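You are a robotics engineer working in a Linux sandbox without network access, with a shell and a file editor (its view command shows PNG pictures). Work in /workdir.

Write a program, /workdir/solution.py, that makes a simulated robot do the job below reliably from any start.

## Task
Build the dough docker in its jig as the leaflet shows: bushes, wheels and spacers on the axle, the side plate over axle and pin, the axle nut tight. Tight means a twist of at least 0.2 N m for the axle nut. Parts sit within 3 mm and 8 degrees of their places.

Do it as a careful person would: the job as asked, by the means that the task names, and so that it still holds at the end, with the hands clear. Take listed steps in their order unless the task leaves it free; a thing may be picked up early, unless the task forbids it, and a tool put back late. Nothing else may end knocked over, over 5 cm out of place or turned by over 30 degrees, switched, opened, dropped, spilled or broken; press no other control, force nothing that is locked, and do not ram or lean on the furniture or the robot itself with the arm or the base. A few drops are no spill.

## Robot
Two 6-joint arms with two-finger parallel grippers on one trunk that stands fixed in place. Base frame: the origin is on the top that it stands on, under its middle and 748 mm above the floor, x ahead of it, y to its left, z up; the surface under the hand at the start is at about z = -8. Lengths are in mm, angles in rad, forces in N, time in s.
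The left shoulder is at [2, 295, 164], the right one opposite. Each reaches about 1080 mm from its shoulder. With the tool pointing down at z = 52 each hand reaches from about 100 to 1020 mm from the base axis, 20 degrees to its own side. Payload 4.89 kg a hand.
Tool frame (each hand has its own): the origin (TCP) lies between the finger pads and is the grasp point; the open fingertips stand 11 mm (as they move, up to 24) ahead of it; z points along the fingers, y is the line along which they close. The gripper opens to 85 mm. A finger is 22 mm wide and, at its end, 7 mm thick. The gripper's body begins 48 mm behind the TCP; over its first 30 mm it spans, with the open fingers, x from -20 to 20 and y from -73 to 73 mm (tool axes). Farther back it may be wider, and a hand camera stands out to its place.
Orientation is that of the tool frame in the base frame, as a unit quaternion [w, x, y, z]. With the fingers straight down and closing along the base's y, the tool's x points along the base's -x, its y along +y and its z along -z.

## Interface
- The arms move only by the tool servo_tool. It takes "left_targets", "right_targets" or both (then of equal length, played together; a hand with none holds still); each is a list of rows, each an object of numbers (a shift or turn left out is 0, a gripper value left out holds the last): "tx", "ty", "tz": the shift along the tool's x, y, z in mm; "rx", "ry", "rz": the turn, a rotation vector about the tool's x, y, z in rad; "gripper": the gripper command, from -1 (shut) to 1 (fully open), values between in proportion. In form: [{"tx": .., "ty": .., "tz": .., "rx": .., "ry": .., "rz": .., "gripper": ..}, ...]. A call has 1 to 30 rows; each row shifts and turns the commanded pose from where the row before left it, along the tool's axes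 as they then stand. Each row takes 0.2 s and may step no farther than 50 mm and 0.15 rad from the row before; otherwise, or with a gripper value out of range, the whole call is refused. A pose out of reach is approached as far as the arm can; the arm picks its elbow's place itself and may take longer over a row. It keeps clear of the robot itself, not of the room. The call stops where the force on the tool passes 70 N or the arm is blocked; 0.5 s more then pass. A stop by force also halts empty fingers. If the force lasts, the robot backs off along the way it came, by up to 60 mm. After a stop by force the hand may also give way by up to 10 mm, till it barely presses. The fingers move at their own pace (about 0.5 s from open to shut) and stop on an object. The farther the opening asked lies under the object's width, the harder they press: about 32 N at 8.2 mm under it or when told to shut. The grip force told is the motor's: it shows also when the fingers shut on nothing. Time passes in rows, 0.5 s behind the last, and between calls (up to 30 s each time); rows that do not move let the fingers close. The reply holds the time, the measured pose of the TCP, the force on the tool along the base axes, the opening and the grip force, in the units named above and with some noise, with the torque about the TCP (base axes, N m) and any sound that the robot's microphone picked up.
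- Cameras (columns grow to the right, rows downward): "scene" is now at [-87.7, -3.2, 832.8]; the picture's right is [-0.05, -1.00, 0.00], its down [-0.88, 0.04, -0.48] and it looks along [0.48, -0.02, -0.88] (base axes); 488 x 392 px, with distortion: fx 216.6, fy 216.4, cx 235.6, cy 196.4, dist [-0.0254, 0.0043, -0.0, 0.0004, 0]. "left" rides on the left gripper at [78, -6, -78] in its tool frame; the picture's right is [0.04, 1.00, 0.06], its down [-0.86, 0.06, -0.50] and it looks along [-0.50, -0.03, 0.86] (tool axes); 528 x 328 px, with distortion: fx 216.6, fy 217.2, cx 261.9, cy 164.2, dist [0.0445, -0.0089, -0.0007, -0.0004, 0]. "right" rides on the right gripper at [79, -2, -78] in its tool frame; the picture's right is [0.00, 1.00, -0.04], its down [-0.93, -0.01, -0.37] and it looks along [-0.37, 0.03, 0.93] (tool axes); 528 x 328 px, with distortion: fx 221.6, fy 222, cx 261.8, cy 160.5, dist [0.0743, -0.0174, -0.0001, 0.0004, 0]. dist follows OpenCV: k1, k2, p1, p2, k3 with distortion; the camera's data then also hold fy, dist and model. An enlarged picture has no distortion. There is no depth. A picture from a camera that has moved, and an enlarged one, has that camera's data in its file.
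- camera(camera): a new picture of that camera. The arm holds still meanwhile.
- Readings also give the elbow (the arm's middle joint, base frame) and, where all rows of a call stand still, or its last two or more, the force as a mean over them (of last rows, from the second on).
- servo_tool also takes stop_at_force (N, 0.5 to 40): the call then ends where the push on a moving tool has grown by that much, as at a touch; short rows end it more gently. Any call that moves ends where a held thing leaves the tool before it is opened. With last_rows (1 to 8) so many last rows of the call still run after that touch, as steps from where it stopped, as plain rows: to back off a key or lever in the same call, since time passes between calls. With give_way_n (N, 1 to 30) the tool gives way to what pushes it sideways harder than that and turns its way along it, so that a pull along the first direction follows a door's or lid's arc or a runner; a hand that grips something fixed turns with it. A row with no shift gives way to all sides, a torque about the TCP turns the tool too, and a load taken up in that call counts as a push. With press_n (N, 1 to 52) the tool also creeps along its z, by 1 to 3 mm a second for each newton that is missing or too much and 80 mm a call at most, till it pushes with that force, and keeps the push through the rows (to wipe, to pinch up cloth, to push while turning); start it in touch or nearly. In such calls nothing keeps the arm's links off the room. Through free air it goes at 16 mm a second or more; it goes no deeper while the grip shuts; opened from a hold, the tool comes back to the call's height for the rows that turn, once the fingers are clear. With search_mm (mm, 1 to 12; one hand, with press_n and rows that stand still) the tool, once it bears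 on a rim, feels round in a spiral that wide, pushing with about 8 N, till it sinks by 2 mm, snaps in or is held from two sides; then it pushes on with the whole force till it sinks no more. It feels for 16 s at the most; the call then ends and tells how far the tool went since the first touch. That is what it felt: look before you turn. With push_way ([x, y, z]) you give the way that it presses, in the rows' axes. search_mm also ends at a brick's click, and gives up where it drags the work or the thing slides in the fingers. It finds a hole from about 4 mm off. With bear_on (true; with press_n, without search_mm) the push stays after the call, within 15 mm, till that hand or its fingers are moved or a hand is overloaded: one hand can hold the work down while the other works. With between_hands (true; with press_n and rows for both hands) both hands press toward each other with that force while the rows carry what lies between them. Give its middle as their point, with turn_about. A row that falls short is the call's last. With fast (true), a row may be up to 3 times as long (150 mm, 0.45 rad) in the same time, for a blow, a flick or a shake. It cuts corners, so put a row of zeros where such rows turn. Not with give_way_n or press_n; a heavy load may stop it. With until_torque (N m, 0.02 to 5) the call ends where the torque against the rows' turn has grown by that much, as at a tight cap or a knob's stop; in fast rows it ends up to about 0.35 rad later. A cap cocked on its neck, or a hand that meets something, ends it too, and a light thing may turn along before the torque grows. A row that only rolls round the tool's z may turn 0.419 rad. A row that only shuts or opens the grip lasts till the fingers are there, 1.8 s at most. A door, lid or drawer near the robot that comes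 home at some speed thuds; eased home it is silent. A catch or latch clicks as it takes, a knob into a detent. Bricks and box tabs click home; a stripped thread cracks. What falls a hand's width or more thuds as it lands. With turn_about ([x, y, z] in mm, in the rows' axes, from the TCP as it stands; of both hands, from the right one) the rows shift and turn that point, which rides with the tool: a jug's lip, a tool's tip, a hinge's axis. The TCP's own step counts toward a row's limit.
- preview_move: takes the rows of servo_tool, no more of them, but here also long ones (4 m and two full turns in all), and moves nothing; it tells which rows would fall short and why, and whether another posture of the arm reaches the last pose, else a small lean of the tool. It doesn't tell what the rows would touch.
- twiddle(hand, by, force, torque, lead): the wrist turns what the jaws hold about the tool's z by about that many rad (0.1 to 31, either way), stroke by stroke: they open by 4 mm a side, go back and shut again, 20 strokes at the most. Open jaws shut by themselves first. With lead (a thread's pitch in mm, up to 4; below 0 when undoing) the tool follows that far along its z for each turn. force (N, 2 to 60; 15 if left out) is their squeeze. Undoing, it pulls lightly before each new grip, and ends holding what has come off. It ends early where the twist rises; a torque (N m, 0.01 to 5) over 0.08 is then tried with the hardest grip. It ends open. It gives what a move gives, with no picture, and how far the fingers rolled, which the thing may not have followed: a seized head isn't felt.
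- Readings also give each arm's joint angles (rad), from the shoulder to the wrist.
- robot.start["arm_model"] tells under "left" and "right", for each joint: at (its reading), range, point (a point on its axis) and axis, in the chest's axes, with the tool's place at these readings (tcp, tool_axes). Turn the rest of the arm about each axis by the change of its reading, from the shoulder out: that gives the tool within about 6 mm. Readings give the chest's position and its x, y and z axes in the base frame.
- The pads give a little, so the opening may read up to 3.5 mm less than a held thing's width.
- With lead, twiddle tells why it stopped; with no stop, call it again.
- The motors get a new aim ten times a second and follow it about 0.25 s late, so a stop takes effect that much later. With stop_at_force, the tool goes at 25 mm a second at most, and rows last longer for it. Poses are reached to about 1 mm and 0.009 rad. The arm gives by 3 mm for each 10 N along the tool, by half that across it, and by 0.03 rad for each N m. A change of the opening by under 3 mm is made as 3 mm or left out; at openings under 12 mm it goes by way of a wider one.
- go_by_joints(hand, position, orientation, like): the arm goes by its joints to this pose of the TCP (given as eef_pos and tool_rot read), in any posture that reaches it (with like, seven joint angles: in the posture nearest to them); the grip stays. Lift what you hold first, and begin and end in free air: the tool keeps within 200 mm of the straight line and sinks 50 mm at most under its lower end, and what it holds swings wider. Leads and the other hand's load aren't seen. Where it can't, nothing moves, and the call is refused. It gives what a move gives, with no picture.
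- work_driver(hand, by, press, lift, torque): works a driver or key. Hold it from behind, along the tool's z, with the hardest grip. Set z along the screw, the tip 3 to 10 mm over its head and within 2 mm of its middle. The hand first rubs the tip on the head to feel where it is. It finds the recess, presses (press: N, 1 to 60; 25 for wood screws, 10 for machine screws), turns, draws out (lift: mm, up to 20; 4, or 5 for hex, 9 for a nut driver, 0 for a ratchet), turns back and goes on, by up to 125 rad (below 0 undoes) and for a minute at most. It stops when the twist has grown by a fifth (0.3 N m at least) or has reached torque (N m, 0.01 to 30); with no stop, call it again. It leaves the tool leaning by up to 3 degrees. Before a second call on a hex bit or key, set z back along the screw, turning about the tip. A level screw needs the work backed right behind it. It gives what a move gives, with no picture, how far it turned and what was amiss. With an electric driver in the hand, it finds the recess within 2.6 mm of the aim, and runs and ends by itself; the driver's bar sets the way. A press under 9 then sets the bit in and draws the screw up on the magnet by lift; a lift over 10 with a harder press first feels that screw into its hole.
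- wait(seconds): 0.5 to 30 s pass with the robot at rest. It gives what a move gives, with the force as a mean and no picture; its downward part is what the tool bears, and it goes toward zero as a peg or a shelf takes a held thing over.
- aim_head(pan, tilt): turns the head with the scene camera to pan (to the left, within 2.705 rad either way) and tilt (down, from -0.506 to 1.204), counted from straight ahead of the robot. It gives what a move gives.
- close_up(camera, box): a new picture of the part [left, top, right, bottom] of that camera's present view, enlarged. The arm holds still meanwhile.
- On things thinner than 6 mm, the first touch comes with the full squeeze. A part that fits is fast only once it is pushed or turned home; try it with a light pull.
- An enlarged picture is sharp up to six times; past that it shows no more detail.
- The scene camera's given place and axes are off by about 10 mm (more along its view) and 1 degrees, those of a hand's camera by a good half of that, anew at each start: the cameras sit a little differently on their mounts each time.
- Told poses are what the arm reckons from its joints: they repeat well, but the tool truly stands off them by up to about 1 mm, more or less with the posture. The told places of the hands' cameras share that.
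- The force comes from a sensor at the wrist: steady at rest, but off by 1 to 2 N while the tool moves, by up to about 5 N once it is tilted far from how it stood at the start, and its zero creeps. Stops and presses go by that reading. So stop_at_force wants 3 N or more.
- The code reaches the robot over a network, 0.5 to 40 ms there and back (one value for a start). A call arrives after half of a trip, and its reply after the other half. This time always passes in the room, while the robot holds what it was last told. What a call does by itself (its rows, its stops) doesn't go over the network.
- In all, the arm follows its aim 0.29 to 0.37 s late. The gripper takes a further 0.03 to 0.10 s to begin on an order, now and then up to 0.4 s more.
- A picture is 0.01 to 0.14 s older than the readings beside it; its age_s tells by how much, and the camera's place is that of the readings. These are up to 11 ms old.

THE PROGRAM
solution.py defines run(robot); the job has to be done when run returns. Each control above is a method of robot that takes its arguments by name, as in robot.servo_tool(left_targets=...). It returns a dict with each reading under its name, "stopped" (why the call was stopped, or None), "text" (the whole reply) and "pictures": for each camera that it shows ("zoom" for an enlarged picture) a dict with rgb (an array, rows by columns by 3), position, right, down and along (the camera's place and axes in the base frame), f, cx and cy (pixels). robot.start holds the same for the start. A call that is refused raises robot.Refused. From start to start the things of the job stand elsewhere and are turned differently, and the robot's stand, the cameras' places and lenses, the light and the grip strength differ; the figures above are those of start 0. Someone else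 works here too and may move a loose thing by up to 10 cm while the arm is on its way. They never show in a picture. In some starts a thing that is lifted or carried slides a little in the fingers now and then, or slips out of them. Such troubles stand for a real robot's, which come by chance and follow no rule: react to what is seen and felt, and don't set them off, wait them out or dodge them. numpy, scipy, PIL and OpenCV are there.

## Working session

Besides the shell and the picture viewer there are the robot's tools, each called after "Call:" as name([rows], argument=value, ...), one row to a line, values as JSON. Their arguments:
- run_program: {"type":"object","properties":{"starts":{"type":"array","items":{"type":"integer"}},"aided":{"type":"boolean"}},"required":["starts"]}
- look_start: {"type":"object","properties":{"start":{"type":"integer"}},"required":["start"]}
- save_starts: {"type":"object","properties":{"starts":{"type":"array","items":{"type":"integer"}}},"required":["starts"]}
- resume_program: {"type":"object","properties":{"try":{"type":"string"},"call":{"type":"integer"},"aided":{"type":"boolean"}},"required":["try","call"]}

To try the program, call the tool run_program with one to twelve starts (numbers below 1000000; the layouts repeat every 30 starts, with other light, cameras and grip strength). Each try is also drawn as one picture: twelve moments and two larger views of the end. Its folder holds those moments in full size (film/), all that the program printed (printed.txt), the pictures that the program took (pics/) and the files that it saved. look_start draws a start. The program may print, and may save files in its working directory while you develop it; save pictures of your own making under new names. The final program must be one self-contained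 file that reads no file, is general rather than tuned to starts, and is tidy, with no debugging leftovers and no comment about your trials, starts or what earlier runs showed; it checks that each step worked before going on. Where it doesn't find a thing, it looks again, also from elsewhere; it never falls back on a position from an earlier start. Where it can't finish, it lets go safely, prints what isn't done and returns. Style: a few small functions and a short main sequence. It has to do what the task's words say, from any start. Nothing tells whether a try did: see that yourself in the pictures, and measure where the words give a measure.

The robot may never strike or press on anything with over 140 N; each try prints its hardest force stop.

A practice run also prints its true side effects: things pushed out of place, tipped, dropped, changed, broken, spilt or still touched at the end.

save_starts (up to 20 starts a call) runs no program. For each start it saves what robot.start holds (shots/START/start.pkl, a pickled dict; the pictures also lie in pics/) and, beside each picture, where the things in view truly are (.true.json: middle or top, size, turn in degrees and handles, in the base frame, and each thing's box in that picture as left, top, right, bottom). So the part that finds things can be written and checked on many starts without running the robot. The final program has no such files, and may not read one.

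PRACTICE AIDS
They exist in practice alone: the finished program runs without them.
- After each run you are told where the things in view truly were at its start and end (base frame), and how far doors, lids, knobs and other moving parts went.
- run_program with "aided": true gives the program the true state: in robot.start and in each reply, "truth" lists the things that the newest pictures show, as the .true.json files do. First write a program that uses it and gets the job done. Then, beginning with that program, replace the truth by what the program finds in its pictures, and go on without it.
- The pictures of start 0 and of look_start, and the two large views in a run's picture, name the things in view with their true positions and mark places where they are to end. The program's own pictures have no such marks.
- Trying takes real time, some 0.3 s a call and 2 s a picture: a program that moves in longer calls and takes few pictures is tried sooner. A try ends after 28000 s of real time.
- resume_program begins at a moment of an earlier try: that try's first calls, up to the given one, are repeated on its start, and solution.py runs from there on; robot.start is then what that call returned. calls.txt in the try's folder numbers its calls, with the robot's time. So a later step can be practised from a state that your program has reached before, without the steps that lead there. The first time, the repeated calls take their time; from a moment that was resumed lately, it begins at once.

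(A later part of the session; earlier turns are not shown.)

```bash
cd /workdir/dev; cat p2_motion.py p3_bench.py
```

```text
# ---------------------------------------------------------------- the arms

SIDE = {"left": 1, "right": -1}
DOWN = np.diag([-1.0, 1.0, -1.0])
UPPER_ARM, FOREARM, WRIST_OFFSET, WRIST_LINK, TOOL_LENGTH = 425, 392, 134, 100, 242
JOINT_LIMITS = np.array([[-2.2, -1.5, 0.3, -1.0, 0.4, -2.95], [2.2, 1.7, 2.76, 4.6, 2.75, 2.95]])
MAST = [((0, 0, 20), (0, 0, 170), 48), ((-20, 0, 200), (-110, 0, 800), 45)]
ROW_KEYS = ("tx", "ty", "tz", "rx", "ry", "rz")


def tool_axes(pose):
    return turn(pose[3]) @ DOWN @ tip(pose[4])


def fingertip(gap):
    """How far the fingertips stand ahead of the TCP at this opening."""
    return np.interp(gap, [0, 22, 35, 50, 65, 75, 85], [24, 24.2, 23.3, 21.1, 17.8, 14.8, 11])


def balls(capsules):
    """Rows of (x, y, z, radius) that fill the given (end, end, radius) capsules."""
    return np.vstack([np.linspace([*a, r], [*b, r], int(np.linalg.norm(np.subtract(a, b)) / r) + 2)
                      for a, b, r in capsules])


def hand_balls(pose, gap, load=0):
    """Balls that fill the hand with its camera and a load of this radius."""
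    half, end = gap / 2, fingertip(gap)
    capsules = [((0, -25, -68), (0, 25, -68), 20), ((0, 0, -112), (0, 0, -260), 43),
                ((-45, 0, -98), (-45, 0, -115), 23), ((45, 0, -108), (86, 0, -92), 25)]
    if load:
        capsules.append(((5 - load, 0, end - 4), (load - 5, 0, end - 4), 5))
    for s in (-1, 1):
        capsules += [((-8, s * (half + 4), end - 4), (8, s * (half + 4), end - 4), 4),
                     ((0, s * (half + 7), end - 14), (0, s * (half + 7), end - 45), 9),
                     ((0, s * (half + 15), end - 52), (0, s * (46 + half / 4), -60), 17)]
    body = balls(capsules)
    body[:, :3] = body[:, :3] @ tool_axes(pose).T + pose[:3]
    return body


def gap_between(a, b):
    return (cdist(a[:, :3], b[:, :3]) - a[:, 3:] - b[:, 3]).min()


def line(a, b, step=40):
    """The poses that lead from a to b in even steps."""
    span = np.subtract(b, a)
    count = max(np.linalg.norm(span[:3]) / step, np.linalg.norm(span[3:]) / 0.13)
    return np.linspace(a, b, int(count) + 2)[1:]


class Arm:
    """One arm: its readings, its geometry and its moves."""

    def __init__(self, robot, side):
        self.robot, self.side, self.reading = robot, side, robot.start
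        self.base = np.add(robot.start["chest position"], robot.start["arm_model"][side]["point"][0])
        self.camera, self.parked = Camera(robot, side, self), self.body(self.mirrored(LOOKOUTS[0]))
        self.frame = self.scale = None  # the docker frame's place and size, as this hand has measured them
        self.holds = self.hold = None  # the kind of part in the fingers, and its place against the hand

    def read(self, name):
        return np.array(self.reading[f"{self.side}_{name}"])

    @property
    def gap(self):
        return float(self.read("finger_gap"))

    @property
    def axes(self):
        return Rotation.from_quat(np.roll(self.read("tool_rot"), -1)).as_matrix()

    @property
    def pose(self):
        axes = self.axes
        yaw, lean = np.arctan2(-axes[0, 1], axes[1, 1]), np.arctan2(axes[2, 0], -axes[2, 2])
        return self.unwound([*self.read("eef_pos"), yaw, lean])

    @property
    def load(self):
        return np.r_[placed(self.hold[:3], self.pose, 1), self.pose[3] + self.hold[3], 0]

    def mirrored(self, pose):
        return np.multiply(pose, [1.0, SIDE[self.side], 1, SIDE[self.side], 1])

    def body(self, pose):
        """Balls that fill what the other arm has to keep off, with this one at the pose."""
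        arm = np.vstack([balls(self.posture(pose)[1]), hand_balls(pose, 85)])
        return np.vstack([arm + [0, 0, 0, 32], balls(MAST)])

    def unwound(self, pose):
        """The same pose, with its yaw counted from the middle of the wrist's range."""
        pose, (joints, _) = np.array(pose, float), self.posture(pose)
        middle = SIDE[self.side] * (joints[5] - joints[0])
        pose[3] = middle + wrap(pose[3] - middle)
        return pose

    def posture(self, pose):
        """The joint angles at this pose, elbow up, and the links as capsules from the base out."""
        mirror, axes = np.diag([1, -SIDE[self.side], 1]), tool_axes(pose)
        wrist = pose[:3] - TOOL_LENGTH * axes[:, 2]
        x, y, z = mirror @ (wrist - self.base)
        ahead = np.sqrt(max(x * x + y * y - WRIST_OFFSET ** 2, 0))
        pan = np.arctan2(y, x) - np.arctan2(WRIST_OFFSET, ahead)
        rest = turn(-pan) @ mirror @ axes @ mirror @ DOWN
        pitch, bend, roll = Rotation.from_matrix(rest).as_euler("YXZ")
        out, up = ahead - WRIST_LINK * np.cos(pitch), z + WRIST_LINK * np.sin(pitch)
        fold = np.arccos(np.clip((out ** 2 + up ** 2 - UPPER_ARM ** 2 - FOREARM ** 2)
                                 / (2 * UPPER_ARM * FOREARM), -1, 1))
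        lift = np.arctan2(out, up) - np.arctan2(FOREARM * np.sin(fold), UPPER_ARM + FOREARM * np.cos(fold))
        ex, ez = UPPER_ARM * np.sin(lift), UPPER_ARM * np.cos(lift)
        links = [((0, 0, -130), (0, 0, 0), 72), ((0, 0, 0), (0, 155, 0), 62), ((0, 138, 0), (ex, 138, ez), 52),
                 ((ex, 25, ez), (ex, 145, ez), 60), ((ex, 7, ez), (out, 7, up), 42),
                 ((out, -10, up), (out, WRIST_OFFSET, up), 45),
                 ((out, WRIST_OFFSET, up), (ahead, WRIST_OFFSET, z), 48)]
        frame = mirror @ turn(pan)
        return (np.array([pan, lift, fold, lift + fold - pitch, np.pi / 2 - bend, -roll]),
                [(self.base + frame @ a, self.base + frame @ b, r) for a, b, r in links])

    def rows(self, poses):
        """The argument of servo_tool that leads from here through these poses."""
        rows, place, axes = [], self.read("eef_pos"), self.axes
        for pose in poses:
            twist = Rotation.from_matrix(axes.T @ tool_axes(pose)).as_rotvec()
            rows.append(dict(zip(ROW_KEYS, map(float, [*(axes.T @ (pose[:3] - place)), *twist]))))
            place, axes = pose[:3], tool_axes(pose)
        return {f"{self.side}_targets": rows}

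    def reaches(self, poses):
        thinned = poses[::-(len(poses) // 30 + 1)][::-1]
        return "fall short" not in self.robot.preview_move(**self.rows(thinned))["text"]

    def call(self, control, **arguments):
        """Use a control that moves this arm; tell why it stopped, or None."""
        self.reading = getattr(self.robot, control)(**arguments)
        if self.holds and (self.gap < 4 or "left the tool" in (self.reading["stopped"] or "")):
            kind, self.holds = self.holds, None
            raise Trouble(f"the {kind} slipped out of the fingers")
        return self.reading["stopped"]

    def follow(self, poses):
        """Go through the poses, and aim at the last one anew while the hand is off it."""
        for first in range(0, len(poses) + 60, 30):
            stop = self.call("servo_tool", **self.rows(poses[min(first, len(poses) - 1):first + 30]))
            if stop:
                raise Trouble(stop)
            off = np.linalg.norm(self.pose[:3] - poses[:first + 30][-1][:3])
            if off > 20:
                break
            if off < 2.5 and first + 30 >= len(poses):
                return
        raise Trouble(f"the {self.side} hand fell short")

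    def move(self, pose, step=25):
        self.follow(line(self.pose, self.unwound(pose), step))

    def feel(self, pose, force, step=3):
        """Move straight toward the pose; tell whether a touch ended the move."""
        step = max(step, np.linalg.norm(pose[:3] - self.pose[:3]) / 29)
        rows = self.rows(line(self.pose, self.unwound(pose), step))
        stop = self.call("servo_tool", **rows, stop_at_force=force)
        if stop and "force" not in stop:
            raise Trouble(stop)
        return bool(stop)

    def grip(self, gap):
        self.call("servo_tool", **{f"{self.side}_targets": [{"gripper": float(min(gap, 85) / 42.5 - 1)}]})

    def let_go(self):
        self.holds = None
        self.grip(self.gap + 12)

    def search(self):
        """Bear down lightly and feel round till the load sinks."""
        self.call("servo_tool", **{f"{self.side}_targets": [{"tz": 0}] * 2}, press_n=8, search_mm=3)


# ---------------------------------------------------------------- the bench

# Boxes (x0, x1, half width, height) that enclose the jig with the docker, and the leaning leaflet.
BULK = {"jig": [(-35, 205, 50, 14.5), (-24, 200, 24, 24), (41, 63, 24, 74), (136, 200, 24, 100), (57, 192, 15, 103),
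                (-28, 28, 14, 138), (-22, 22, 22, 138), (-14, 14, 28, 138), (-13, 65, 13, 170)],
        "leaflet": [(x - 101, 100, 214, 1.7 * (x + 16)) for x in range(0, 160, 16)]}
# Poses of the left hand (the right one mirrors them) from which, or past which, the table is searched.
LOOKOUTS = [(500, 400, 400, 0, 0), (440, 160, 420, 0, 0), (380, 330, 300, -1.5, 0.3), (400, 480, 300, 0.5, 0.4)]
HOVER = 72


class Bench:
    """The robot at its table: what is known to stand where, and the ways between."""

    def __init__(self, robot):
        self.arms = {side: Arm(robot, side) for side in SIDE}
        self.scene = Camera(robot, "scene")
        self.scale, self.table, self.fixtures = 0.97, -5.0, {}
        self.parts, self.wood, self.surveyed = [], np.empty((0, 3)), False
        self.astray = set()  # the kinds of which a part may have fallen
        self.blanks = []  # the places at which a close look showed no part
        self.tried = []  # the grasps tried in the present step
        self.random = np.random.default_rng(0)

    def other(self, arm):
        return next(other for other in self.arms.values() if other is not arm)

    def room(self, body):
        """How far each of these balls keeps from the jig and the leaflet."""
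        room = np.full(len(body), np.inf)
        for name, (place, scale) in self.fixtures.items():
            x, y, z = ((body[:, :3] - place[:3]) @ turn(place[3])).T[:, :, None]
            x0, x1, half, height = scale * np.array(BULK[name]).T
            outside = np.maximum([np.maximum(x0 - x, x - x1), abs(y) - half, z - height], 0)
            room = np.minimum(room, np.linalg.norm(outside, axis=0).min(1) - body[:, 3])
        return room

    def in_the_open(self, points, eye, margin):
        """Which points the eye sees past the jig and the leaflet."""
        rays = np.linspace(points, points + 0.6 * (eye - points), 60).reshape(-1, 3)
        return self.room(np.c_[rays, np.full(len(rays), margin)]).reshape(60, -1).min(0) > 0

    def forget(self, place):
        self.parts = [(kind, known) for kind, known in self.parts if np.linalg.norm((known - place)[:2]) > 13]

    def note(self, kind, place):
        self.forget(place)
        self.parts.append((kind, place))

    def scan(self, camera, x, y, reach=140):
        """Note the parts and the loose wood that the camera sees round this spot of the table."""
        middle = np.array([x, y, self.table])
        view = camera.look(middle, reach + 20)
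        if view is None:
            return
        for kind, (least, *_) in LOOKS.items():
            tilts = TILTS[kind] if kind in self.astray else (0,)
            for place in view.spot(kind, middle, self.scale, reach, least, tilts):
                if (self.in_the_open(raised(place, 26)[:3], view.eye, 0)
                        and all(np.linalg.norm((place - blank)[:2]) > 6 for blank in self.blanks)):
                    self.note(kind, place)
        steps = np.arange(-reach, reach, 6)
        grid = middle + [(dx, dy, 14) for dx in steps for dy in steps]
        red, green, blue = view.colour(grid).T + 5
        warm = (red > 1.5 * blue) & (red > 1.1 * green) & view.shows(grid) & self.in_the_open(grid, view.eye, 8)
        warm &= cdist(grid[:, :2], [(0, 0)] + [place[:2] for _, place in self.parts]).min(1) > 22
        warm = binary_opening(warm.reshape(len(steps), -1), np.ones((2, 2))).ravel()
        self.wood = np.vstack([self.wood, grid[warm]])

    def clutter(self, but=None):
        """Balls that fill the loose things, but for the part at the given place."""
        things = [np.c_[self.wood + [0, 0, dz], np.full(len(self.wood), 4)] for dz in (-8, 12, 32)]
        for kind, place in self.parts:
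            if place is not but:
                half, radius = (28, 14) if kind == "plate" else (0, RADIUS[kind] * self.scale)
                things.append(balls([(*placed([(-half, 0, 5), (half, 0, 5)], place, self.scale), radius)]))
        return np.vstack(things + [balls(MAST)])

    def clearance(self, arm, pose, gap, beside):
        """How far the arm keeps from table, fixtures, itself and the balls beside it; below 0 if out of reach."""
        joints, links = arm.posture(pose)
        if (joints < JOINT_LIMITS[0]).any() or (joints > JOINT_LIMITS[1]).any():
            return -100
        hand, wrist = hand_balls(pose, gap, RADIUS.get(arm.holds, 0)), balls(links[5:])
        whole = np.vstack([hand, wrist, balls(links[2:5])])
        return min(self.room(whole).min(), gap_between(whole, beside), gap_between(hand, balls(links[4:5])) + 15,
                   gap_between(np.vstack([hand, wrist]), balls(links[:3])) - 25,
                   (whole[:, 2] - whole[:, 3])[whole[:, 3] > 18].min() - self.table)

    def ease(self, arm, pose, gap, clutter):
        """The least room that the hand has on its way down to the pose, with the other one parked."""
        return min(gap_between(hand_balls(pose, gap), clutter),
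                   *(self.clearance(arm, raised(pose, dz), gap, self.other(arm).parked) for dz in (0, HOVER)))

    def routes(self, start, goal):
        """Ways from start to goal as lists of corners, the plainest first."""
        yield [start, goal]
        low, high = sorted([start, goal], key=lambda pose: pose[2])
        for rise, share in itertools.product((0, 60, 130, 200), (0.7, 0.4, 0)):
            foot = low + share * (high - low) * [1, 1, 0, 1, 1]
            corners = [low, foot, raised(foot, high[2] + rise - low[2]), raised(high, rise), high]
            yield corners if low is start else corners[::-1]
        bound = np.r_[np.maximum(np.maximum(abs(start[:2]), abs(goal[:2])), 480), 500, 9, 1]
        for spread in np.linspace(0.2, 1, 1500):
            detour = spread * self.random.normal([40, 0, 120, 0, 0], [110, 110, 80, 0.6, 0.3], (2, 5))
            yield [start, *np.clip([start, goal] + detour, -bound, bound), goal]

    def rise(self, arm):
        """Draw the hand straight up if it is down among the things."""
        pose = arm.pose
        while pose[2] < self.table + HOVER or self.room(hand_balls(pose, arm.gap, RADIUS.get(arm.holds, 0))).min() < -3:
            pose = raised(pose, 15)
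        if pose[2] > arm.pose[2]:
            arm.move(raised(pose, 10))

    def go(self, arm, goal):
        """Bring the hand to the pose by a way that is clear and stays above the loose things."""
        self.rise(arm)
        start, goal = arm.pose, arm.unwound(goal)
        if (abs(goal - start) < [3, 3, 3, 0.03, 0.03]).all():
            return
        beside = self.other(arm).body(self.other(arm).pose)
        here, there = (self.clearance(arm, pose, arm.gap, beside) for pose in (start, goal))
        needed = min(25, here - 3, max(there - 3, -12))
        lowest = min(start[2], goal[2]) - 1
        ways = (np.vstack([line(a, b) for a, b in zip(corners, corners[1:])]) for corners in self.routes(start, goal))
        clear = (way for way in ways
                 if all(pose[2] > lowest and self.clearance(arm, pose, arm.gap, beside) > needed for pose in way))
        for way in itertools.islice(clear, 25):
            if arm.reaches(way):
                return arm.follow(way)
        raise Trouble(f"the {arm.side} hand finds no clear way")

    def park(self, lookout=LOOKOUTS[0]):
        for arm in sorted(self.arms.values(), key=lambda arm: -SIDE[arm.side] * arm.pose[1]):
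            self.go(arm, arm.mirrored(lookout))

    def reach(self, arm, goal):
        """Park the other hand, and bring this one to the pose."""
        self.go(self.other(arm), self.other(arm).mirrored(LOOKOUTS[0]))
        self.go(arm, goal)
```

```bash
cd /workdir/dev; cat p4_job.py
```

```text
# ---------------------------------------------------------------- finding things

def find_jig(bench):
    view = bench.scene.look([350, 0, 0], 350)
    score, place = view.match("jig", np.array([260, 0, bench.table, 0, 0]), bench.scale, 240,
                              np.arange(-0.8, 0.81, 0.025), 2)[0]
    if score < 0.4:
        raise Trouble("the jig is not to be seen")
    bench.fixtures["jig"] = place, bench.scale


def find_leaflet(bench):
    view, found = bench.scene.look([[550, 0, 0], [700, 0, 250]], 380), []
    for scale, y in itertools.product(np.arange(0.86, 1.15, 0.02), range(-200, 201, 100)):
        place = np.array([620, y, bench.table, 0, 0])
        for reach, sway, cell in ((150, 0.5, 10), (40, 0.1, 7), (25, 0.05, 4)):
            score, place = view.match("leaflet", place, scale, reach, place[3] + np.linspace(-sway, sway, 13), cell)[0]
        found.append((score, place, scale))
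    score, place, scale = max(found, key=lambda entry: entry[0])
    if score < 0.55:
        raise Trouble("the leaflet is not to be seen")
    bench.fixtures["leaflet"] = place, scale


def over_frame(bench, yaw, lean, offset):
    """The pose, turned against the jig, that has the frame's top at this offset in the tool's axes."""
    jig = bench.fixtures["jig"][0]
    pose = np.array([0, 0, 0, jig[3] + yaw, lean])
    pose[:3] = placed([26, 0, 155], jig, bench.scale) - tool_axes(pose) @ offset
    return pose


def overlook_jig(bench, arm):
    """Correct the jig's rough place by a look from high above it."""
    jig = bench.fixtures["jig"][0]
    bench.reach(arm, over_frame(bench, bench.random.normal(0, 0.1), 0, (-10, 0, 130)))
    view = arm.camera.look_at("jig", jig, bench.scale, 50)
    found = [view.match("jig", raised(jig, dz), bench.scale, 60, jig[3] + np.linspace(-0.06, 0.06, 7), 1.5)[0]
             for dz in (-20, -10, 0, 10, 20)]
    place = max(found, key=lambda entry: entry[0])[1]
    bench.fixtures["jig"] = raised(place, jig[2] - place[2]), bench.scale


def measure_jig(bench, arm):
    """Look at the jig from all round: that gives its place and size, and the hand camera's mount."""
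    arm.camera.mount[:], sightings = 0, []
    if bench.other(arm).frame is None:
        overlook_jig(bench, arm)
    for yaw, lean, offset in ((0, 0, (40, 0, 110)), (1.3, 0, (0, 0, 60)), (1.3, 0.5, (0, 0, 60)),
                              (-1.3, -0.4, (0, 0, 60)), (-1.3, 0, (0, 0, 60)), (0, 0, (-26, 0, 50))):
        bench.reach(arm, over_frame(bench, yaw * SIDE[arm.side] + bench.random.normal(0, 0.03), lean, offset))
        sightings += [(arm.camera.look_at(kind, *bench.fixtures["jig"], 22), kind) for kind in ("jig", "frame")]
    places, bench.scale = calibrate(sightings, *bench.fixtures["jig"], 1)
    bench.fixtures["jig"], bench.table = (places["jig"], bench.scale), places["jig"][2]
    arm.frame, arm.scale = sightings[-1][0].refine("frame", places["frame"], bench.scale), bench.scale


def adjust_scene_camera(bench):
    calibrate([(bench.scene.look_at("jig", *bench.fixtures["jig"], 50), "jig")], *bench.fixtures["jig"], 0)


def from_lookouts(bench, look, *arguments):
    """Have a look, and have it again with the arms elsewhere while it fails."""
    for lookout in LOOKOUTS:
        try:
            bench.park(lookout)
            return look(bench, *arguments)
        except Trouble as trouble:
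            reason = trouble
    raise reason


def survey(bench, kind):
    """Search the whole table anew; the hand cameras join in while no part of this kind shows."""
    bench.wood = np.empty((0, 3))
    for camera in [bench.scene] + [arm.camera for arm in bench.arms.values()]:
        for x, y in itertools.product((30, 270, 510), (-480, -240, 0, 240, 480)):
            bench.scan(camera, x, y)
        if kind in dict(bench.parts):
            bench.surveyed = True
            return
    bench.astray.add(kind)
    raise Trouble(f"no {kind} is to be seen")


def get_bearings(bench):
    for look in (find_leaflet, find_jig):
        from_lookouts(bench, look)
    for arm in bench.arms.values():
        from_lookouts(bench, measure_jig, arm)
    for look in (adjust_scene_camera, find_leaflet):
        from_lookouts(bench, look)


def sight(arm, kind, guess, reach, least=0.36, **ways):
    """The place of the part that the hand camera shows near the guess, or None."""
    view = arm.camera.look_at(kind, guess, arm.scale, reach + 6)
    found = view.spot(kind, guess, arm.scale, reach, least, **ways) if view else []
    return found[-1] if found else None


def locate(bench, arm, kind, guess):
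    """The place of a loose part, or None. If it may have fallen onto something, a second look gives its level."""
    guess, levels = raised(guess, arm.frame[2] - guess[2]), (0, 10, 20) if kind in bench.astray else (0,)
    first, slope = sight(arm, kind, guess, 25, 0.5, tilts=TILTS[kind], levels=levels), arm.camera.slope(guess)
    for angle in np.arange(0, 6) if first is not None and kind in bench.astray else ():
        aside = arm.pose + [50 * np.cos(angle), 50 * np.sin(angle), 20, 0, 0]
        if bench.clearance(arm, aside, arm.gap, bench.other(arm).parked) > 0:
            bench.go(arm, aside)
            second = sight(arm, kind, first, 12, 0.4, tilts=first[4:])
            if second is not None:
                parallax = slope - arm.camera.slope(guess)
                level = first[2] + (second - first)[:2] @ parallax / (parallax @ parallax)
                rise = (level if level > guess[2] + 3 else guess[2]) - first[2]
                return first + rise * np.r_[slope, 1, 0, 0]
    return first


# ---------------------------------------------------------------- taking and setting down

WIDTH = {"bush": 18.2, "spacer": 23.7, "wheel": 53, "nut": 25.7, "plate": 26.2}
LEANS = (-0.55, -0.3, 0, 0.3, 0.6, 1.02)

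# A grasp is fit if the part can be mounted as it is held. Any other one serves to lay the part
# elsewhere, with the hand at the lean that rights it best, and leaves it with the tilt `rest`.
Grasp = namedtuple("Grasp", "arm place pose width opening fit laying rest")


def pinch(point, yaw, lean, gap):
    """The pose that has the fingers' lowest corners at the point's height, on both sides of it."""
    pose = np.r_[raised(point, 11 * np.sin(abs(lean)))[:3], yaw, lean]
    pose[:3] -= tool_axes(pose)[:, 2] * fingertip(gap) + turn(yaw)[:, 0] * 8 * lean
    return pose


def grasps(arm, kind, place):
    """All the ways in which this hand might take the part; a leaning one only along its level line."""
    tilt = place[4]
    waist = arm.scale * (WAIST[kind] * np.cos(tilt) + tilting(kind, tilt)[1][2])
    steps = range(0, 20, 10 if 0 < tilt < np.pi else {"wheel": 2, "plate": 5}.get(kind, 1))
    for step, lean, play in itertools.product(steps, LEANS, (14, 7)):
        lengthwise = kind == "plate" and step % 2
        width = arm.scale * (78 if lengthwise else WIDTH[kind])
        pose = arm.unwound(pinch(raised(place, max(waist - 6, 1.2)), place[3] + step * np.pi / 10, lean, width))
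        flat = 0.25 + wrap(lean + (tilt if step else -tilt) - 0.25, 2 * np.pi if kind == "nut" else np.pi)
        laying, fit = np.clip(flat, min(LEANS), max(LEANS)), not (lean or tilt or lengthwise)
        yield Grasp(arm, place, pose, width, min(width + play, 85), fit, laying, abs(flat - laying))


def choose(bench, kind):
    """The grasp with the most room and the least bother; one like those already tried counts less."""
    def merit(grasp, clutter):
        arm, place, pose, width, opening, fit, _, rest = grasp
        room = bench.ease(arm, pose, opening, clutter)
        bother = 1.5 * (not fit) + 3 * rest + abs(pose[4]) + 0.1 * abs(pose[3]) - SIDE[arm.side] * pose[1] / 1000
        bother += sum(0.5 + (old.arm is arm) * (1 + np.cos(pose[3] - old.pose[3])) / 2
                      for old in bench.tried if np.linalg.norm((place - old.place)[:2]) < 20)
        return min(room, 3) + min(room, 20) / 20 + (opening - width) / 10 - bother

    parts = [(place, bench.clutter(place)) for name, place in bench.parts if name == kind]
    return max(((grasp, clutter) for place, clutter in parts for arm in bench.arms.values()
                for grasp in grasps(arm, kind, place)), key=lambda option: merit(*option))[0]


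def approach(bench, kind):
    """Bring an open hand over a part of this kind; give the grasp as a close look corrects it."""
    if not bench.surveyed or kind not in dict(bench.parts):
        from_lookouts(bench, survey, kind)
    for allowed in (6, 8, 12):
        grasp = choose(bench, kind)
        arm, known = grasp.arm, grasp.place
        bench.tried.append(grasp)
        bench.reach(arm, raised(grasp.pose, HOVER))
        arm.grip(grasp.opening)
        bench.forget(known)
        place = locate(bench, arm, kind, known)
        if place is None:
            bench.blanks.append(known)
            break
        bench.note(kind, place)
        period = 2 * np.pi if 0 < place[4] < np.pi else SYMMETRY.get(kind, 1e-6)
        shift = np.r_[(place - known)[:3], wrap(place[3] - known[3], period), place[4] - known[4]]
        if np.linalg.norm(shift * [1, 1, 1, 40, 40]) < allowed:
            return grasp._replace(place=place, pose=grasp.pose + shift)
        bench.tried.pop()
    bench.scan(arm.camera, *known[:2])
    raise Trouble(f"the {kind} is not where it was seen")


def take(bench, kind, grasp):
    """Feel down to the part, shut the fingers on it and lift it."""
    arm, place, pose = grasp[:3]
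    bench.go(arm, raised(pose, HOVER - 10))
    if arm.feel(pose, 6):
        arm.move(raised(arm.pose, 3))
    if arm.pose[2] > pose[2] + 6:
        arm.move(raised(pose, HOVER))
        bench.scan(arm.camera, *place[:2], 80)
        raise Trouble(f"something is in the way at the {kind}")
    arm.grip(0)
    bench.forget(place)
    if abs(arm.gap - grasp.width) > (3 if grasp.fit else 10):
        arm.grip(grasp.opening)
        raise Trouble(f"the fingers missed the {kind}")
    arm.holds, arm.hold = kind, np.r_[(place - arm.pose)[:3] @ turn(pose[3]) * [1, 0, 1], place[3] - pose[3]]
    arm.move(raised(pose, HOVER))


def free_spot(bench, grasp):
    """The (place, pose) at which the grasped part is best laid on the table, to be easy to take again."""
    arm, clutter, options = grasp.arm, bench.clutter(), []
    for x, y in itertools.product(range(200, 500, 30), range(-330, 331, 30)):
        ball = np.array([[x, y, arm.frame[2], RADIUS[arm.holds]]])
        free = min(bench.room(ball)[0] - 30, gap_between(ball, clutter), np.hypot(x, abs(y) - abs(arm.base[1])) - 300)
        for yaw in (arm.pose[3], 0, -1.5, 1.5) if free > 5 else ():
            poses = [pinch(ball[0], yaw, lean, arm.gap) for lean in (grasp.laying, grasp.pose[4], 0)]
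            room = min(15, *(bench.ease(arm, pose, arm.gap + 12, clutter) for pose in poses))
            merit = min(free, 40) + 3 * room - np.linalg.norm((poses[0] - arm.pose) * [1, 1, 0, 50, 0]) / 20
            options.append((merit, np.r_[ball[0, :3], yaw + arm.hold[3], 0], poses[0]))
    return max(options, key=lambda option: option[0])[1:]


def empty_hands(bench):
    """Lay down whatever the hands still hold."""
    for arm in bench.arms.values():
        if arm.holds:
            place, pose = free_spot(bench, bench.tried[-1])
            bench.reach(arm, raised(pose, HOVER))
            if not arm.feel(raised(pose, 10), 5):
                arm.feel(raised(pose, -4), 4, 1)
            bench.note(arm.holds, place)
            arm.let_go()
            arm.move(raised(pose, HOVER))


# ---------------------------------------------------------------- building

STEPS = ["bush"] + ["wheel", "spacer"] * 4 + ["wheel", "bush", "plate", "nut"]
FIRST_SEAT, SHOULDER, AXLE_TIP = 21.3, 151.8, 167.5
STAGGER, PALM, PITCH, TORQUE = np.pi / 20, 42, 1.0, 0.35


def seat(arm, step):
    """Where this step's part belongs, as this hand sees the frame. The wheels' pins are staggered."""
    kind = STEPS[step]
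    stacked = FIRST_SEAT + sum(HEIGHT[under] for under in STEPS[:step])
    foot = {"plate": (26, 0, SHOULDER), "nut": (0, 0, SHOULDER + HEIGHT["plate"])}.get(kind, (0, 0, stacked))
    stagger = (STAGGER if step % 4 == 3 else -STAGGER) if kind == "wheel" else 0
    return np.r_[placed(foot, arm.frame, arm.scale), arm.frame[3] + stagger, 0]


def seated(bench, arm, step):
    """Whether this step's part shows in its place, from one side or another."""
    for yaw in (0, 0.7, -0.7):
        try:
            bench.reach(arm, over_frame(bench, yaw, -0.25, (-30, 0, 65)))
        except Trouble:
            continue
        place = sight(arm, STEPS[step], seat(arm, step), 8)
        if place is not None and not place[4] and np.linalg.norm((place - seat(arm, step))[:2]) < 3:
            return True
    return False


def line_up(bench, arm, goal):
    """Bring the held part over the axle and look how it sits; give the pose that puts it at the goal."""
    kind, pose = arm.holds, np.r_[goal[:2], goal[2] - arm.hold[2], goal[3], 0]
    headroom = arm.frame[2] + arm.scale * AXLE_TIP - goal[2]
    bench.reach(arm, raised(pose, headroom + 25))
    place = sight(arm, kind, arm.load, 12)
    if place is None or place[4] or np.linalg.norm((place - arm.load)[:2]) > 1.8 + 0.2 * len(bench.tried):
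        raise Trouble(f"the {kind} has slid in the fingers")
    twist = wrap(goal[3] - place[3], SYMMETRY.get(kind, 1e-6))
    pose[:2], pose[3] = (goal[:3] + turn(twist) @ (arm.pose[:3] - place[:3]))[:2], arm.pose[3] + twist
    arm.move(raised(pose, headroom + 6))
    return pose


def lower(arm, pose, enough):
    """Feel the held part down toward the pose, till it is no more than this much above it."""
    aim, first = pose[:2], raised(pose, max(enough - 6, -2))
    for attempt in range(6):
        arm.feel(np.r_[aim, first[2:]], 9, 1.5)
        if arm.pose[2] < pose[2] + enough:
            return
        if attempt > 1:
            arm.search()
        aim = arm.pose[:2]
    raise Trouble(f"the {arm.holds} does not go on")


def tighten(arm, pose):
    arm.holds = None
    for _ in range(6):
        stop = arm.call("twiddle", hand=arm.side, by=20, lead=PITCH, torque=TORQUE)
        if stop and "torque asked" in stop:
            return
    raise Trouble("the nut does not get tight")


def mount(bench, arm, step):
    """Put the held part on the axle and let go of it."""
    kind, goal = STEPS[step], seat(arm, step)
    pose, headroom = line_up(bench, arm, goal), arm.frame[2] + arm.scale * AXLE_TIP - goal[2]
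    lower(arm, pose, headroom - {"nut": 1.5, "plate": 11}.get(kind, 20))
    if kind == "nut":
        tighten(arm, pose)
    else:
        arm.feel(raised(pose, max(-2, headroom + arm.hold[2] - PALM)), 6)
    arm.let_go()
    arm.move(raised(arm.pose, pose[2] + headroom + 25 - arm.pose[2]))


def build(bench, step):
    """Do one step of the leaflet, anew as long as its part doesn't show in its place."""
    bench.tried, arm = [], None
    for _ in range(16):
        try:
            if arm and not arm.holds and seated(bench, arm, step):
                return
            arm = None
            empty_hands(bench)
            grasp = approach(bench, STEPS[step])
            take(bench, STEPS[step], grasp)
            if grasp.fit:
                arm = grasp.arm
                mount(bench, arm, step)
        except Trouble as trouble:
            print(f"step {step + 1}: {trouble}")
            if not any(hand.holds for hand in bench.arms.values()):
                bench.surveyed = False
                bench.astray.add(STEPS[step])
    raise Trouble(f"the {STEPS[step]} could not be fitted")


def run(robot):
    bench, done = Bench(robot), 0
    try:
        get_bearings(bench)
        for step in range(len(STEPS)):
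            build(bench, step)
            done += 1
    except (Trouble, robot.Refused) as trouble:
        print(f"Stopped: {trouble}. Not fitted: {', '.join(STEPS[done:])}.")
    try:
        empty_hands(bench)
        bench.park()
    except (Trouble, robot.Refused) as trouble:
        print(f"The hands are not parked: {trouble}.")
```

```bash
cd /workdir/dev; cat p9_debug.py x_drop.py lg.sh lib.py sv.py ph.py ed.py mk.sh; ls /workdir /workdir/runs /workdir/shots
```

```text
# ======== debugging (not in the final)
import pickle,time
np.set_printoptions(precision=1,suppress=True,linewidth=170)
LOG=open('log.txt','w'); SIGHTS=[]; PICS=[]
def log(*a): print(*a,file=LOG,flush=True)
def fmt(x):
    if isinstance(x,np.ndarray): return '['+' '.join(('%.1f' if i<3 else '%.2f')%v for i,v in enumerate(x))+']' if x.ndim==1 else str(x.shape)
    if isinstance(x,(tuple,list)): return '('+','.join(fmt(v) for v in x if not isinstance(v,Bench))+')'
    if isinstance(x,Arm): return x.side
    if isinstance(x,Camera): return x.name
    if isinstance(x,float): return '%.1f'%x
    return str(x)
def traced(f):
    def g(*a,**k):
        log('>',f.__name__,fmt(a)); t=time.process_time()
        try: r=f(*a,**k)
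        except Exception as e: log('! ',f.__name__,repr(e)); raise
        log('<',f.__name__,fmt(r),'cpu %.1f'%(time.process_time()-t)); return r
    g.__name__=f.__name__
    return g
for _n in 'find_jig find_leaflet measure_jig adjust_scene_camera approach take free_spot seated line_up lower tighten build'.split(): globals()[_n]=traced(globals()[_n])
_survey=survey
def survey(b,kind):
    try: _survey(b,kind)
    finally: log('SURVEY',kind,len(b.parts),fmt(b.parts),'wood',len(b.wood))
_sight=sight
def sight(arm,kind,guess,*a,**k):
    n=len(PICS); r=_sight(arm,kind,guess,*a,**k)
    if len(PICS)>n:
        v=View(PICS[-1],arm.camera.mount)
        SIGHTS.append(dict(n=n,call=PICS[-1]['call'],side=arm.side,kind=kind,guess=guess,found=r,mount=arm.camera.mount.copy(),scale=arm.scale,pose=arm.pose,holds=arm.holds,args=a))
        log('  SIGHT',PICS[-1]['call'],kind,fmt(guess),'->',None if r is None else (fmt(np.r_[r[:4]-guess[:4],r[4]]),'score %.2f'%v.score(kind,r,arm.scale)))
    return r
_init=Bench.__init__; BENCH=[]
def _i(s,r): _init(s,r); BENCH.append(s)
Bench.__init__=_i
class Spy:
    def __init__(s,r): s.r=r; s.start=r.start; s.Refused=r.Refused; s.n=0
    def __getattr__(s,k):
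        def f(**a):
            r=getattr(s.r,k)(**a); s.n+=1
            if k=='close_up': PICS.append(dict(r['pictures']['zoom'],call=s.n,cam=a['camera'],truth=r.get('truth')))
            elif k=='preview_move':
                if 'fall short' in r['text']: log('   preview',r['text'][:200].replace('\n',' '))
            elif k!='camera':
                h=a.get('hand') or ('left' if 'left_targets' in a else 'right')
                extra=[l for l in r['text'].split('\n') if l and not l.startswith(('left_','right_','t:','chest','head','stopped','left joints','right joints'))]
                log('   %d %s %s t%.0f'%(s.n,k[:5],h[0],r['t']),len(a.get(h+'_targets',[])),{x:y for x,y in a.items() if 'targets' not in x} or '',r[h+'_eef_pos'],'F',r[h+'_ft_force'],'gap',r[h+'_finger_gap'],r[h+'_grasp_force'],(r['stopped'] or '').replace('; the commanded pose now lies on the row\'s line, as far along as the tool got',''),extra or '')
            return r
        return f
_run=run
def run(robot):
    t=time.time(); spy=Spy(robot)
    try:
        _run(spy)
        if 'EXTRA' in globals(): EXTRA(BENCH[0])
    finally:
        b=BENCH[0]
        log('FIX',{k:(fmt(p),round(s,3)) for k,(p,s) in b.fixtures.items()},[(fmt(a.frame),a.scale,fmt(a.camera.mount)) for a in b.arms.values()])
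        pickle.dump(dict(pics=PICS,sights=SIGHTS,fix=b.fixtures,scene=b.scene.mount,arms={s:(a.frame,a.scale,a.camera.mount) for s,a in b.arms.items()}),open('dbg.pkl','wb'))
        print('real %.0f s, %d calls, %d pics'%(time.time()-t,spy.n,len(PICS)))


# experiment: drop parts on the way and see how they land; then let the program recover them
def _run(robot):
    b=Bench(robot); get_bearings(b); rng=np.random.default_rng(int(abs(robot.start['left_eef_pos'][0])*10))
    for kind in ['nut','spacer','bush','wheel','nut','bush','spacer','plate']:
        log('#### ',kind); b.tried=[]; dropped=False
        for n in range(9):
            try:
                empty_hands(b)
                if dropped and not b.surveyed:
                    b.parts=[p for p in b.parts if p[0]!=kind]; b.blanks=[p for p in others]
                g=approach(b,kind)
                if dropped and g.fit: print(kind,'ok after',n-n0,fmt(g.place)); break
                take(b,kind,g)
                if g.fit:
                    others=[p for k,p in b.parts if k==kind]
                    arm=g.arm; goal=arm.unwound(np.r_[arm.frame[:2],arm.frame[2]+210,arm.frame[3],0]); f=arm.follow; sh=rng.uniform(.3,.92)
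                    def follow(way):
                        rows=arm.rows(way[:30]); r=rows[arm.side+'_targets']; i=int(sh*len(r)); r[max(i-2,0)]['gripper']=1.0
                        arm.holds=None; arm.call('servo_tool',**rows); log('DROPPED at',fmt(way[i]))
                    arm.follow=follow
                    try: b.go(arm,goal)
                    finally: del arm.follow
                    dropped=True; n0=n; b.surveyed=False; b.astray.add(kind)
            except Trouble as t:
                print(kind,t); b.surveyed=any(h.holds for h in b.arms.values()); b.astray.add(kind)
                if 'to be seen' in str(t): break
        b.blanks=[]; b.surveyed=False; b.astray=set()
    empty_hands(b); b.park()
#!/bin/bash
# compact log view
grep -v "^< \(take\|lower\|build\|seated\|tighten\)\|^> \(take\|free_spot\|lower\|approach\|seated\)" $1/log.txt | sed -e 's/; the commanded pose.*one//; s/ servo / /; s/{.stop_at_force.: \([0-9]*\)}/f\1/; s/the force on the tool changed by as much as was asked/touch/; s/ (\(left\|right\) hand)//; s/ F \[[^]]*\]//; s/(the readings are from after the stop)//; s/ cpu.*//' | cut -c1-${2:-200}
import sys,glob,pickle,time,os
src=''.join(open(f'/workdir/dev/{f}.py').read() for f in ('p0_head','p1_vision','p2_motion','p3_bench','p4_job'))
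exec(compile(src,'sol','exec'))
np.set_printoptions(precision=2,suppress=True,linewidth=170)
from PIL import Image,ImageDraw
def load5():
    D={}
    for f in sorted(glob.glob('/workdir/runs/00[78]*/d5.pkl')):
        D[int(f.split('start')[1].split('/')[0])]=pickle.load(open(f,'rb'))
    return dict(sorted(D.items()))
def sheet(ims,cols=3,scale=1,out='/tmp/m.png',labels=None):
    ims=[Image.fromarray(np.uint8(i)) for i in ims]
    W=max(i.width for i in ims);H=max(i.height for i in ims)
    m=Image.new('RGB',(W*cols,H*((len(ims)+cols-1)//cols))); d=ImageDraw.Draw(m)
    for i,im in enumerate(ims):
        m.paste(im,((i%cols)*W,(i//cols)*H))
        if labels: d.text(((i%cols)*W+3,(i//cols)*H+3),str(labels[i]),fill=(255,255,0))
    if scale!=1: m=m.resize((int(m.width*scale),int(m.height*scale)),Image.LANCZOS)
    m.save(out)
def draw(im,v,kind,place,scale,col=(0,255,0)):
    for s in v.project(placed(edges(kind,place,scale,v.eye),place,scale)):
        if np.abs(s).max()<5000: cv2.line(im,tuple(np.int32(s[0]*16)),tuple(np.int32(s[1]*16)),col,1,cv2.LINE_AA,4)
import types
def fake_bench(start):
    return Bench(types.SimpleNamespace(start=start))
def setpose(arm,pose):
    arm.reading={arm.side+'_eef_pos':np.array(pose[:3],float),arm.side+'_tool_rot':np.roll(Rotation.from_matrix(tool_axes(pose)).as_quat(),1),arm.side+'_finger_gap':85,arm.side+'_grasp_force':0}
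# sv.py RUN [filter-expr] : sheet of sightings
exec(open('/workdir/dev/lib.py').read())
run=sorted(glob.glob('/workdir/runs/'+sys.argv[1]))[-1]
d=pickle.load(open(run+'/dbg.pkl','rb')); ims=[];lab=[]
for s in d['sights']:
    if len(sys.argv)>2 and not eval(sys.argv[2],dict(s)): continue
    v=View(d['pics'][s['n']],s['mount']); im=v.rgb.copy()
    pl=s['guess'] if s['found'] is None else s['found']
    if len(sys.argv)<6: draw(im,v,s['kind'],pl,s['scale'],(255,0,0) if s['found'] is None else (0,255,0))
    ims.append(im); lab.append('%d %s %s %.2f'%(s['call'],s['side'],s['kind'],v.score(s['kind'],pl,s['scale'])))
sheet(ims,int(sys.argv[3]) if len(sys.argv)>3 else 5,float(sys.argv[4]) if len(sys.argv)>4 else 0.6,labels=lab)
exec(open('/workdir/dev/lib.py').read())
run=sorted(glob.glob('/workdir/runs/'+sys.argv[1]))[-1]
d=pickle.load(open(run+'/dbg.pkl','rb'))
jig,sc=d['fix']['jig']; ims=[];lab=[]
for kind,x,y in eval(sys.argv[2]):
  for p in d['pics']:
    v=View(p,d['scene'] if p['cam']=='scene' else d['arms'][p['cam']][2]); g=np.array([x,y,jig[2],0])
    if not v.shows(g[:3]) or (g[:3]-v.eye)@v.axes[2]<0: continue
    pl=v.spot(kind,g,sc,3)[0]
    if v.resembles(kind,pl,sc):
        im=v.rgb.copy(); draw(im,v,kind,pl,sc); ims.append(im); lab.append('%d %s %s %.2f'%(p['call'],p['cam'],kind,v.score(kind,pl,sc)))
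sheet(ims[:8],4,0.9,labels=lab)
def sub(f,a,b):
    f='/workdir/dev/'+f
    s=open(f).read(); assert s.count(a)==1,(f,a,s.count(a)); open(f,'w').write(s.replace(a,b))
#!/bin/bash
cd /workdir/dev; cat p0_head.py p1_vision.py p2_motion.py p3_bench.py p4_job.py "$@" > ../solution.py; python3 -m py_compile ../solution.py && wc -l ../solution.py
/workdir:
__pycache__
dev
dev_v1
pics
runs
shots
solution.py
start0

/workdir/runs:
002_start0
003_start0
004_start0
005_start0
006_start0
007_start5
008_start1
008_start10
008_start11
008_start2
008_start3
008_start30
008_start4
008_start6
008_start7
008_start8
008_start9
009_start0
010_start0
011_start8
012_start0
012_start1
012_start2
012_start3
012_start4
012_start5
013_start2
013_start6

/workdir/shots:
0
1
10
11
2
3
4
5
6
7
8
9
```

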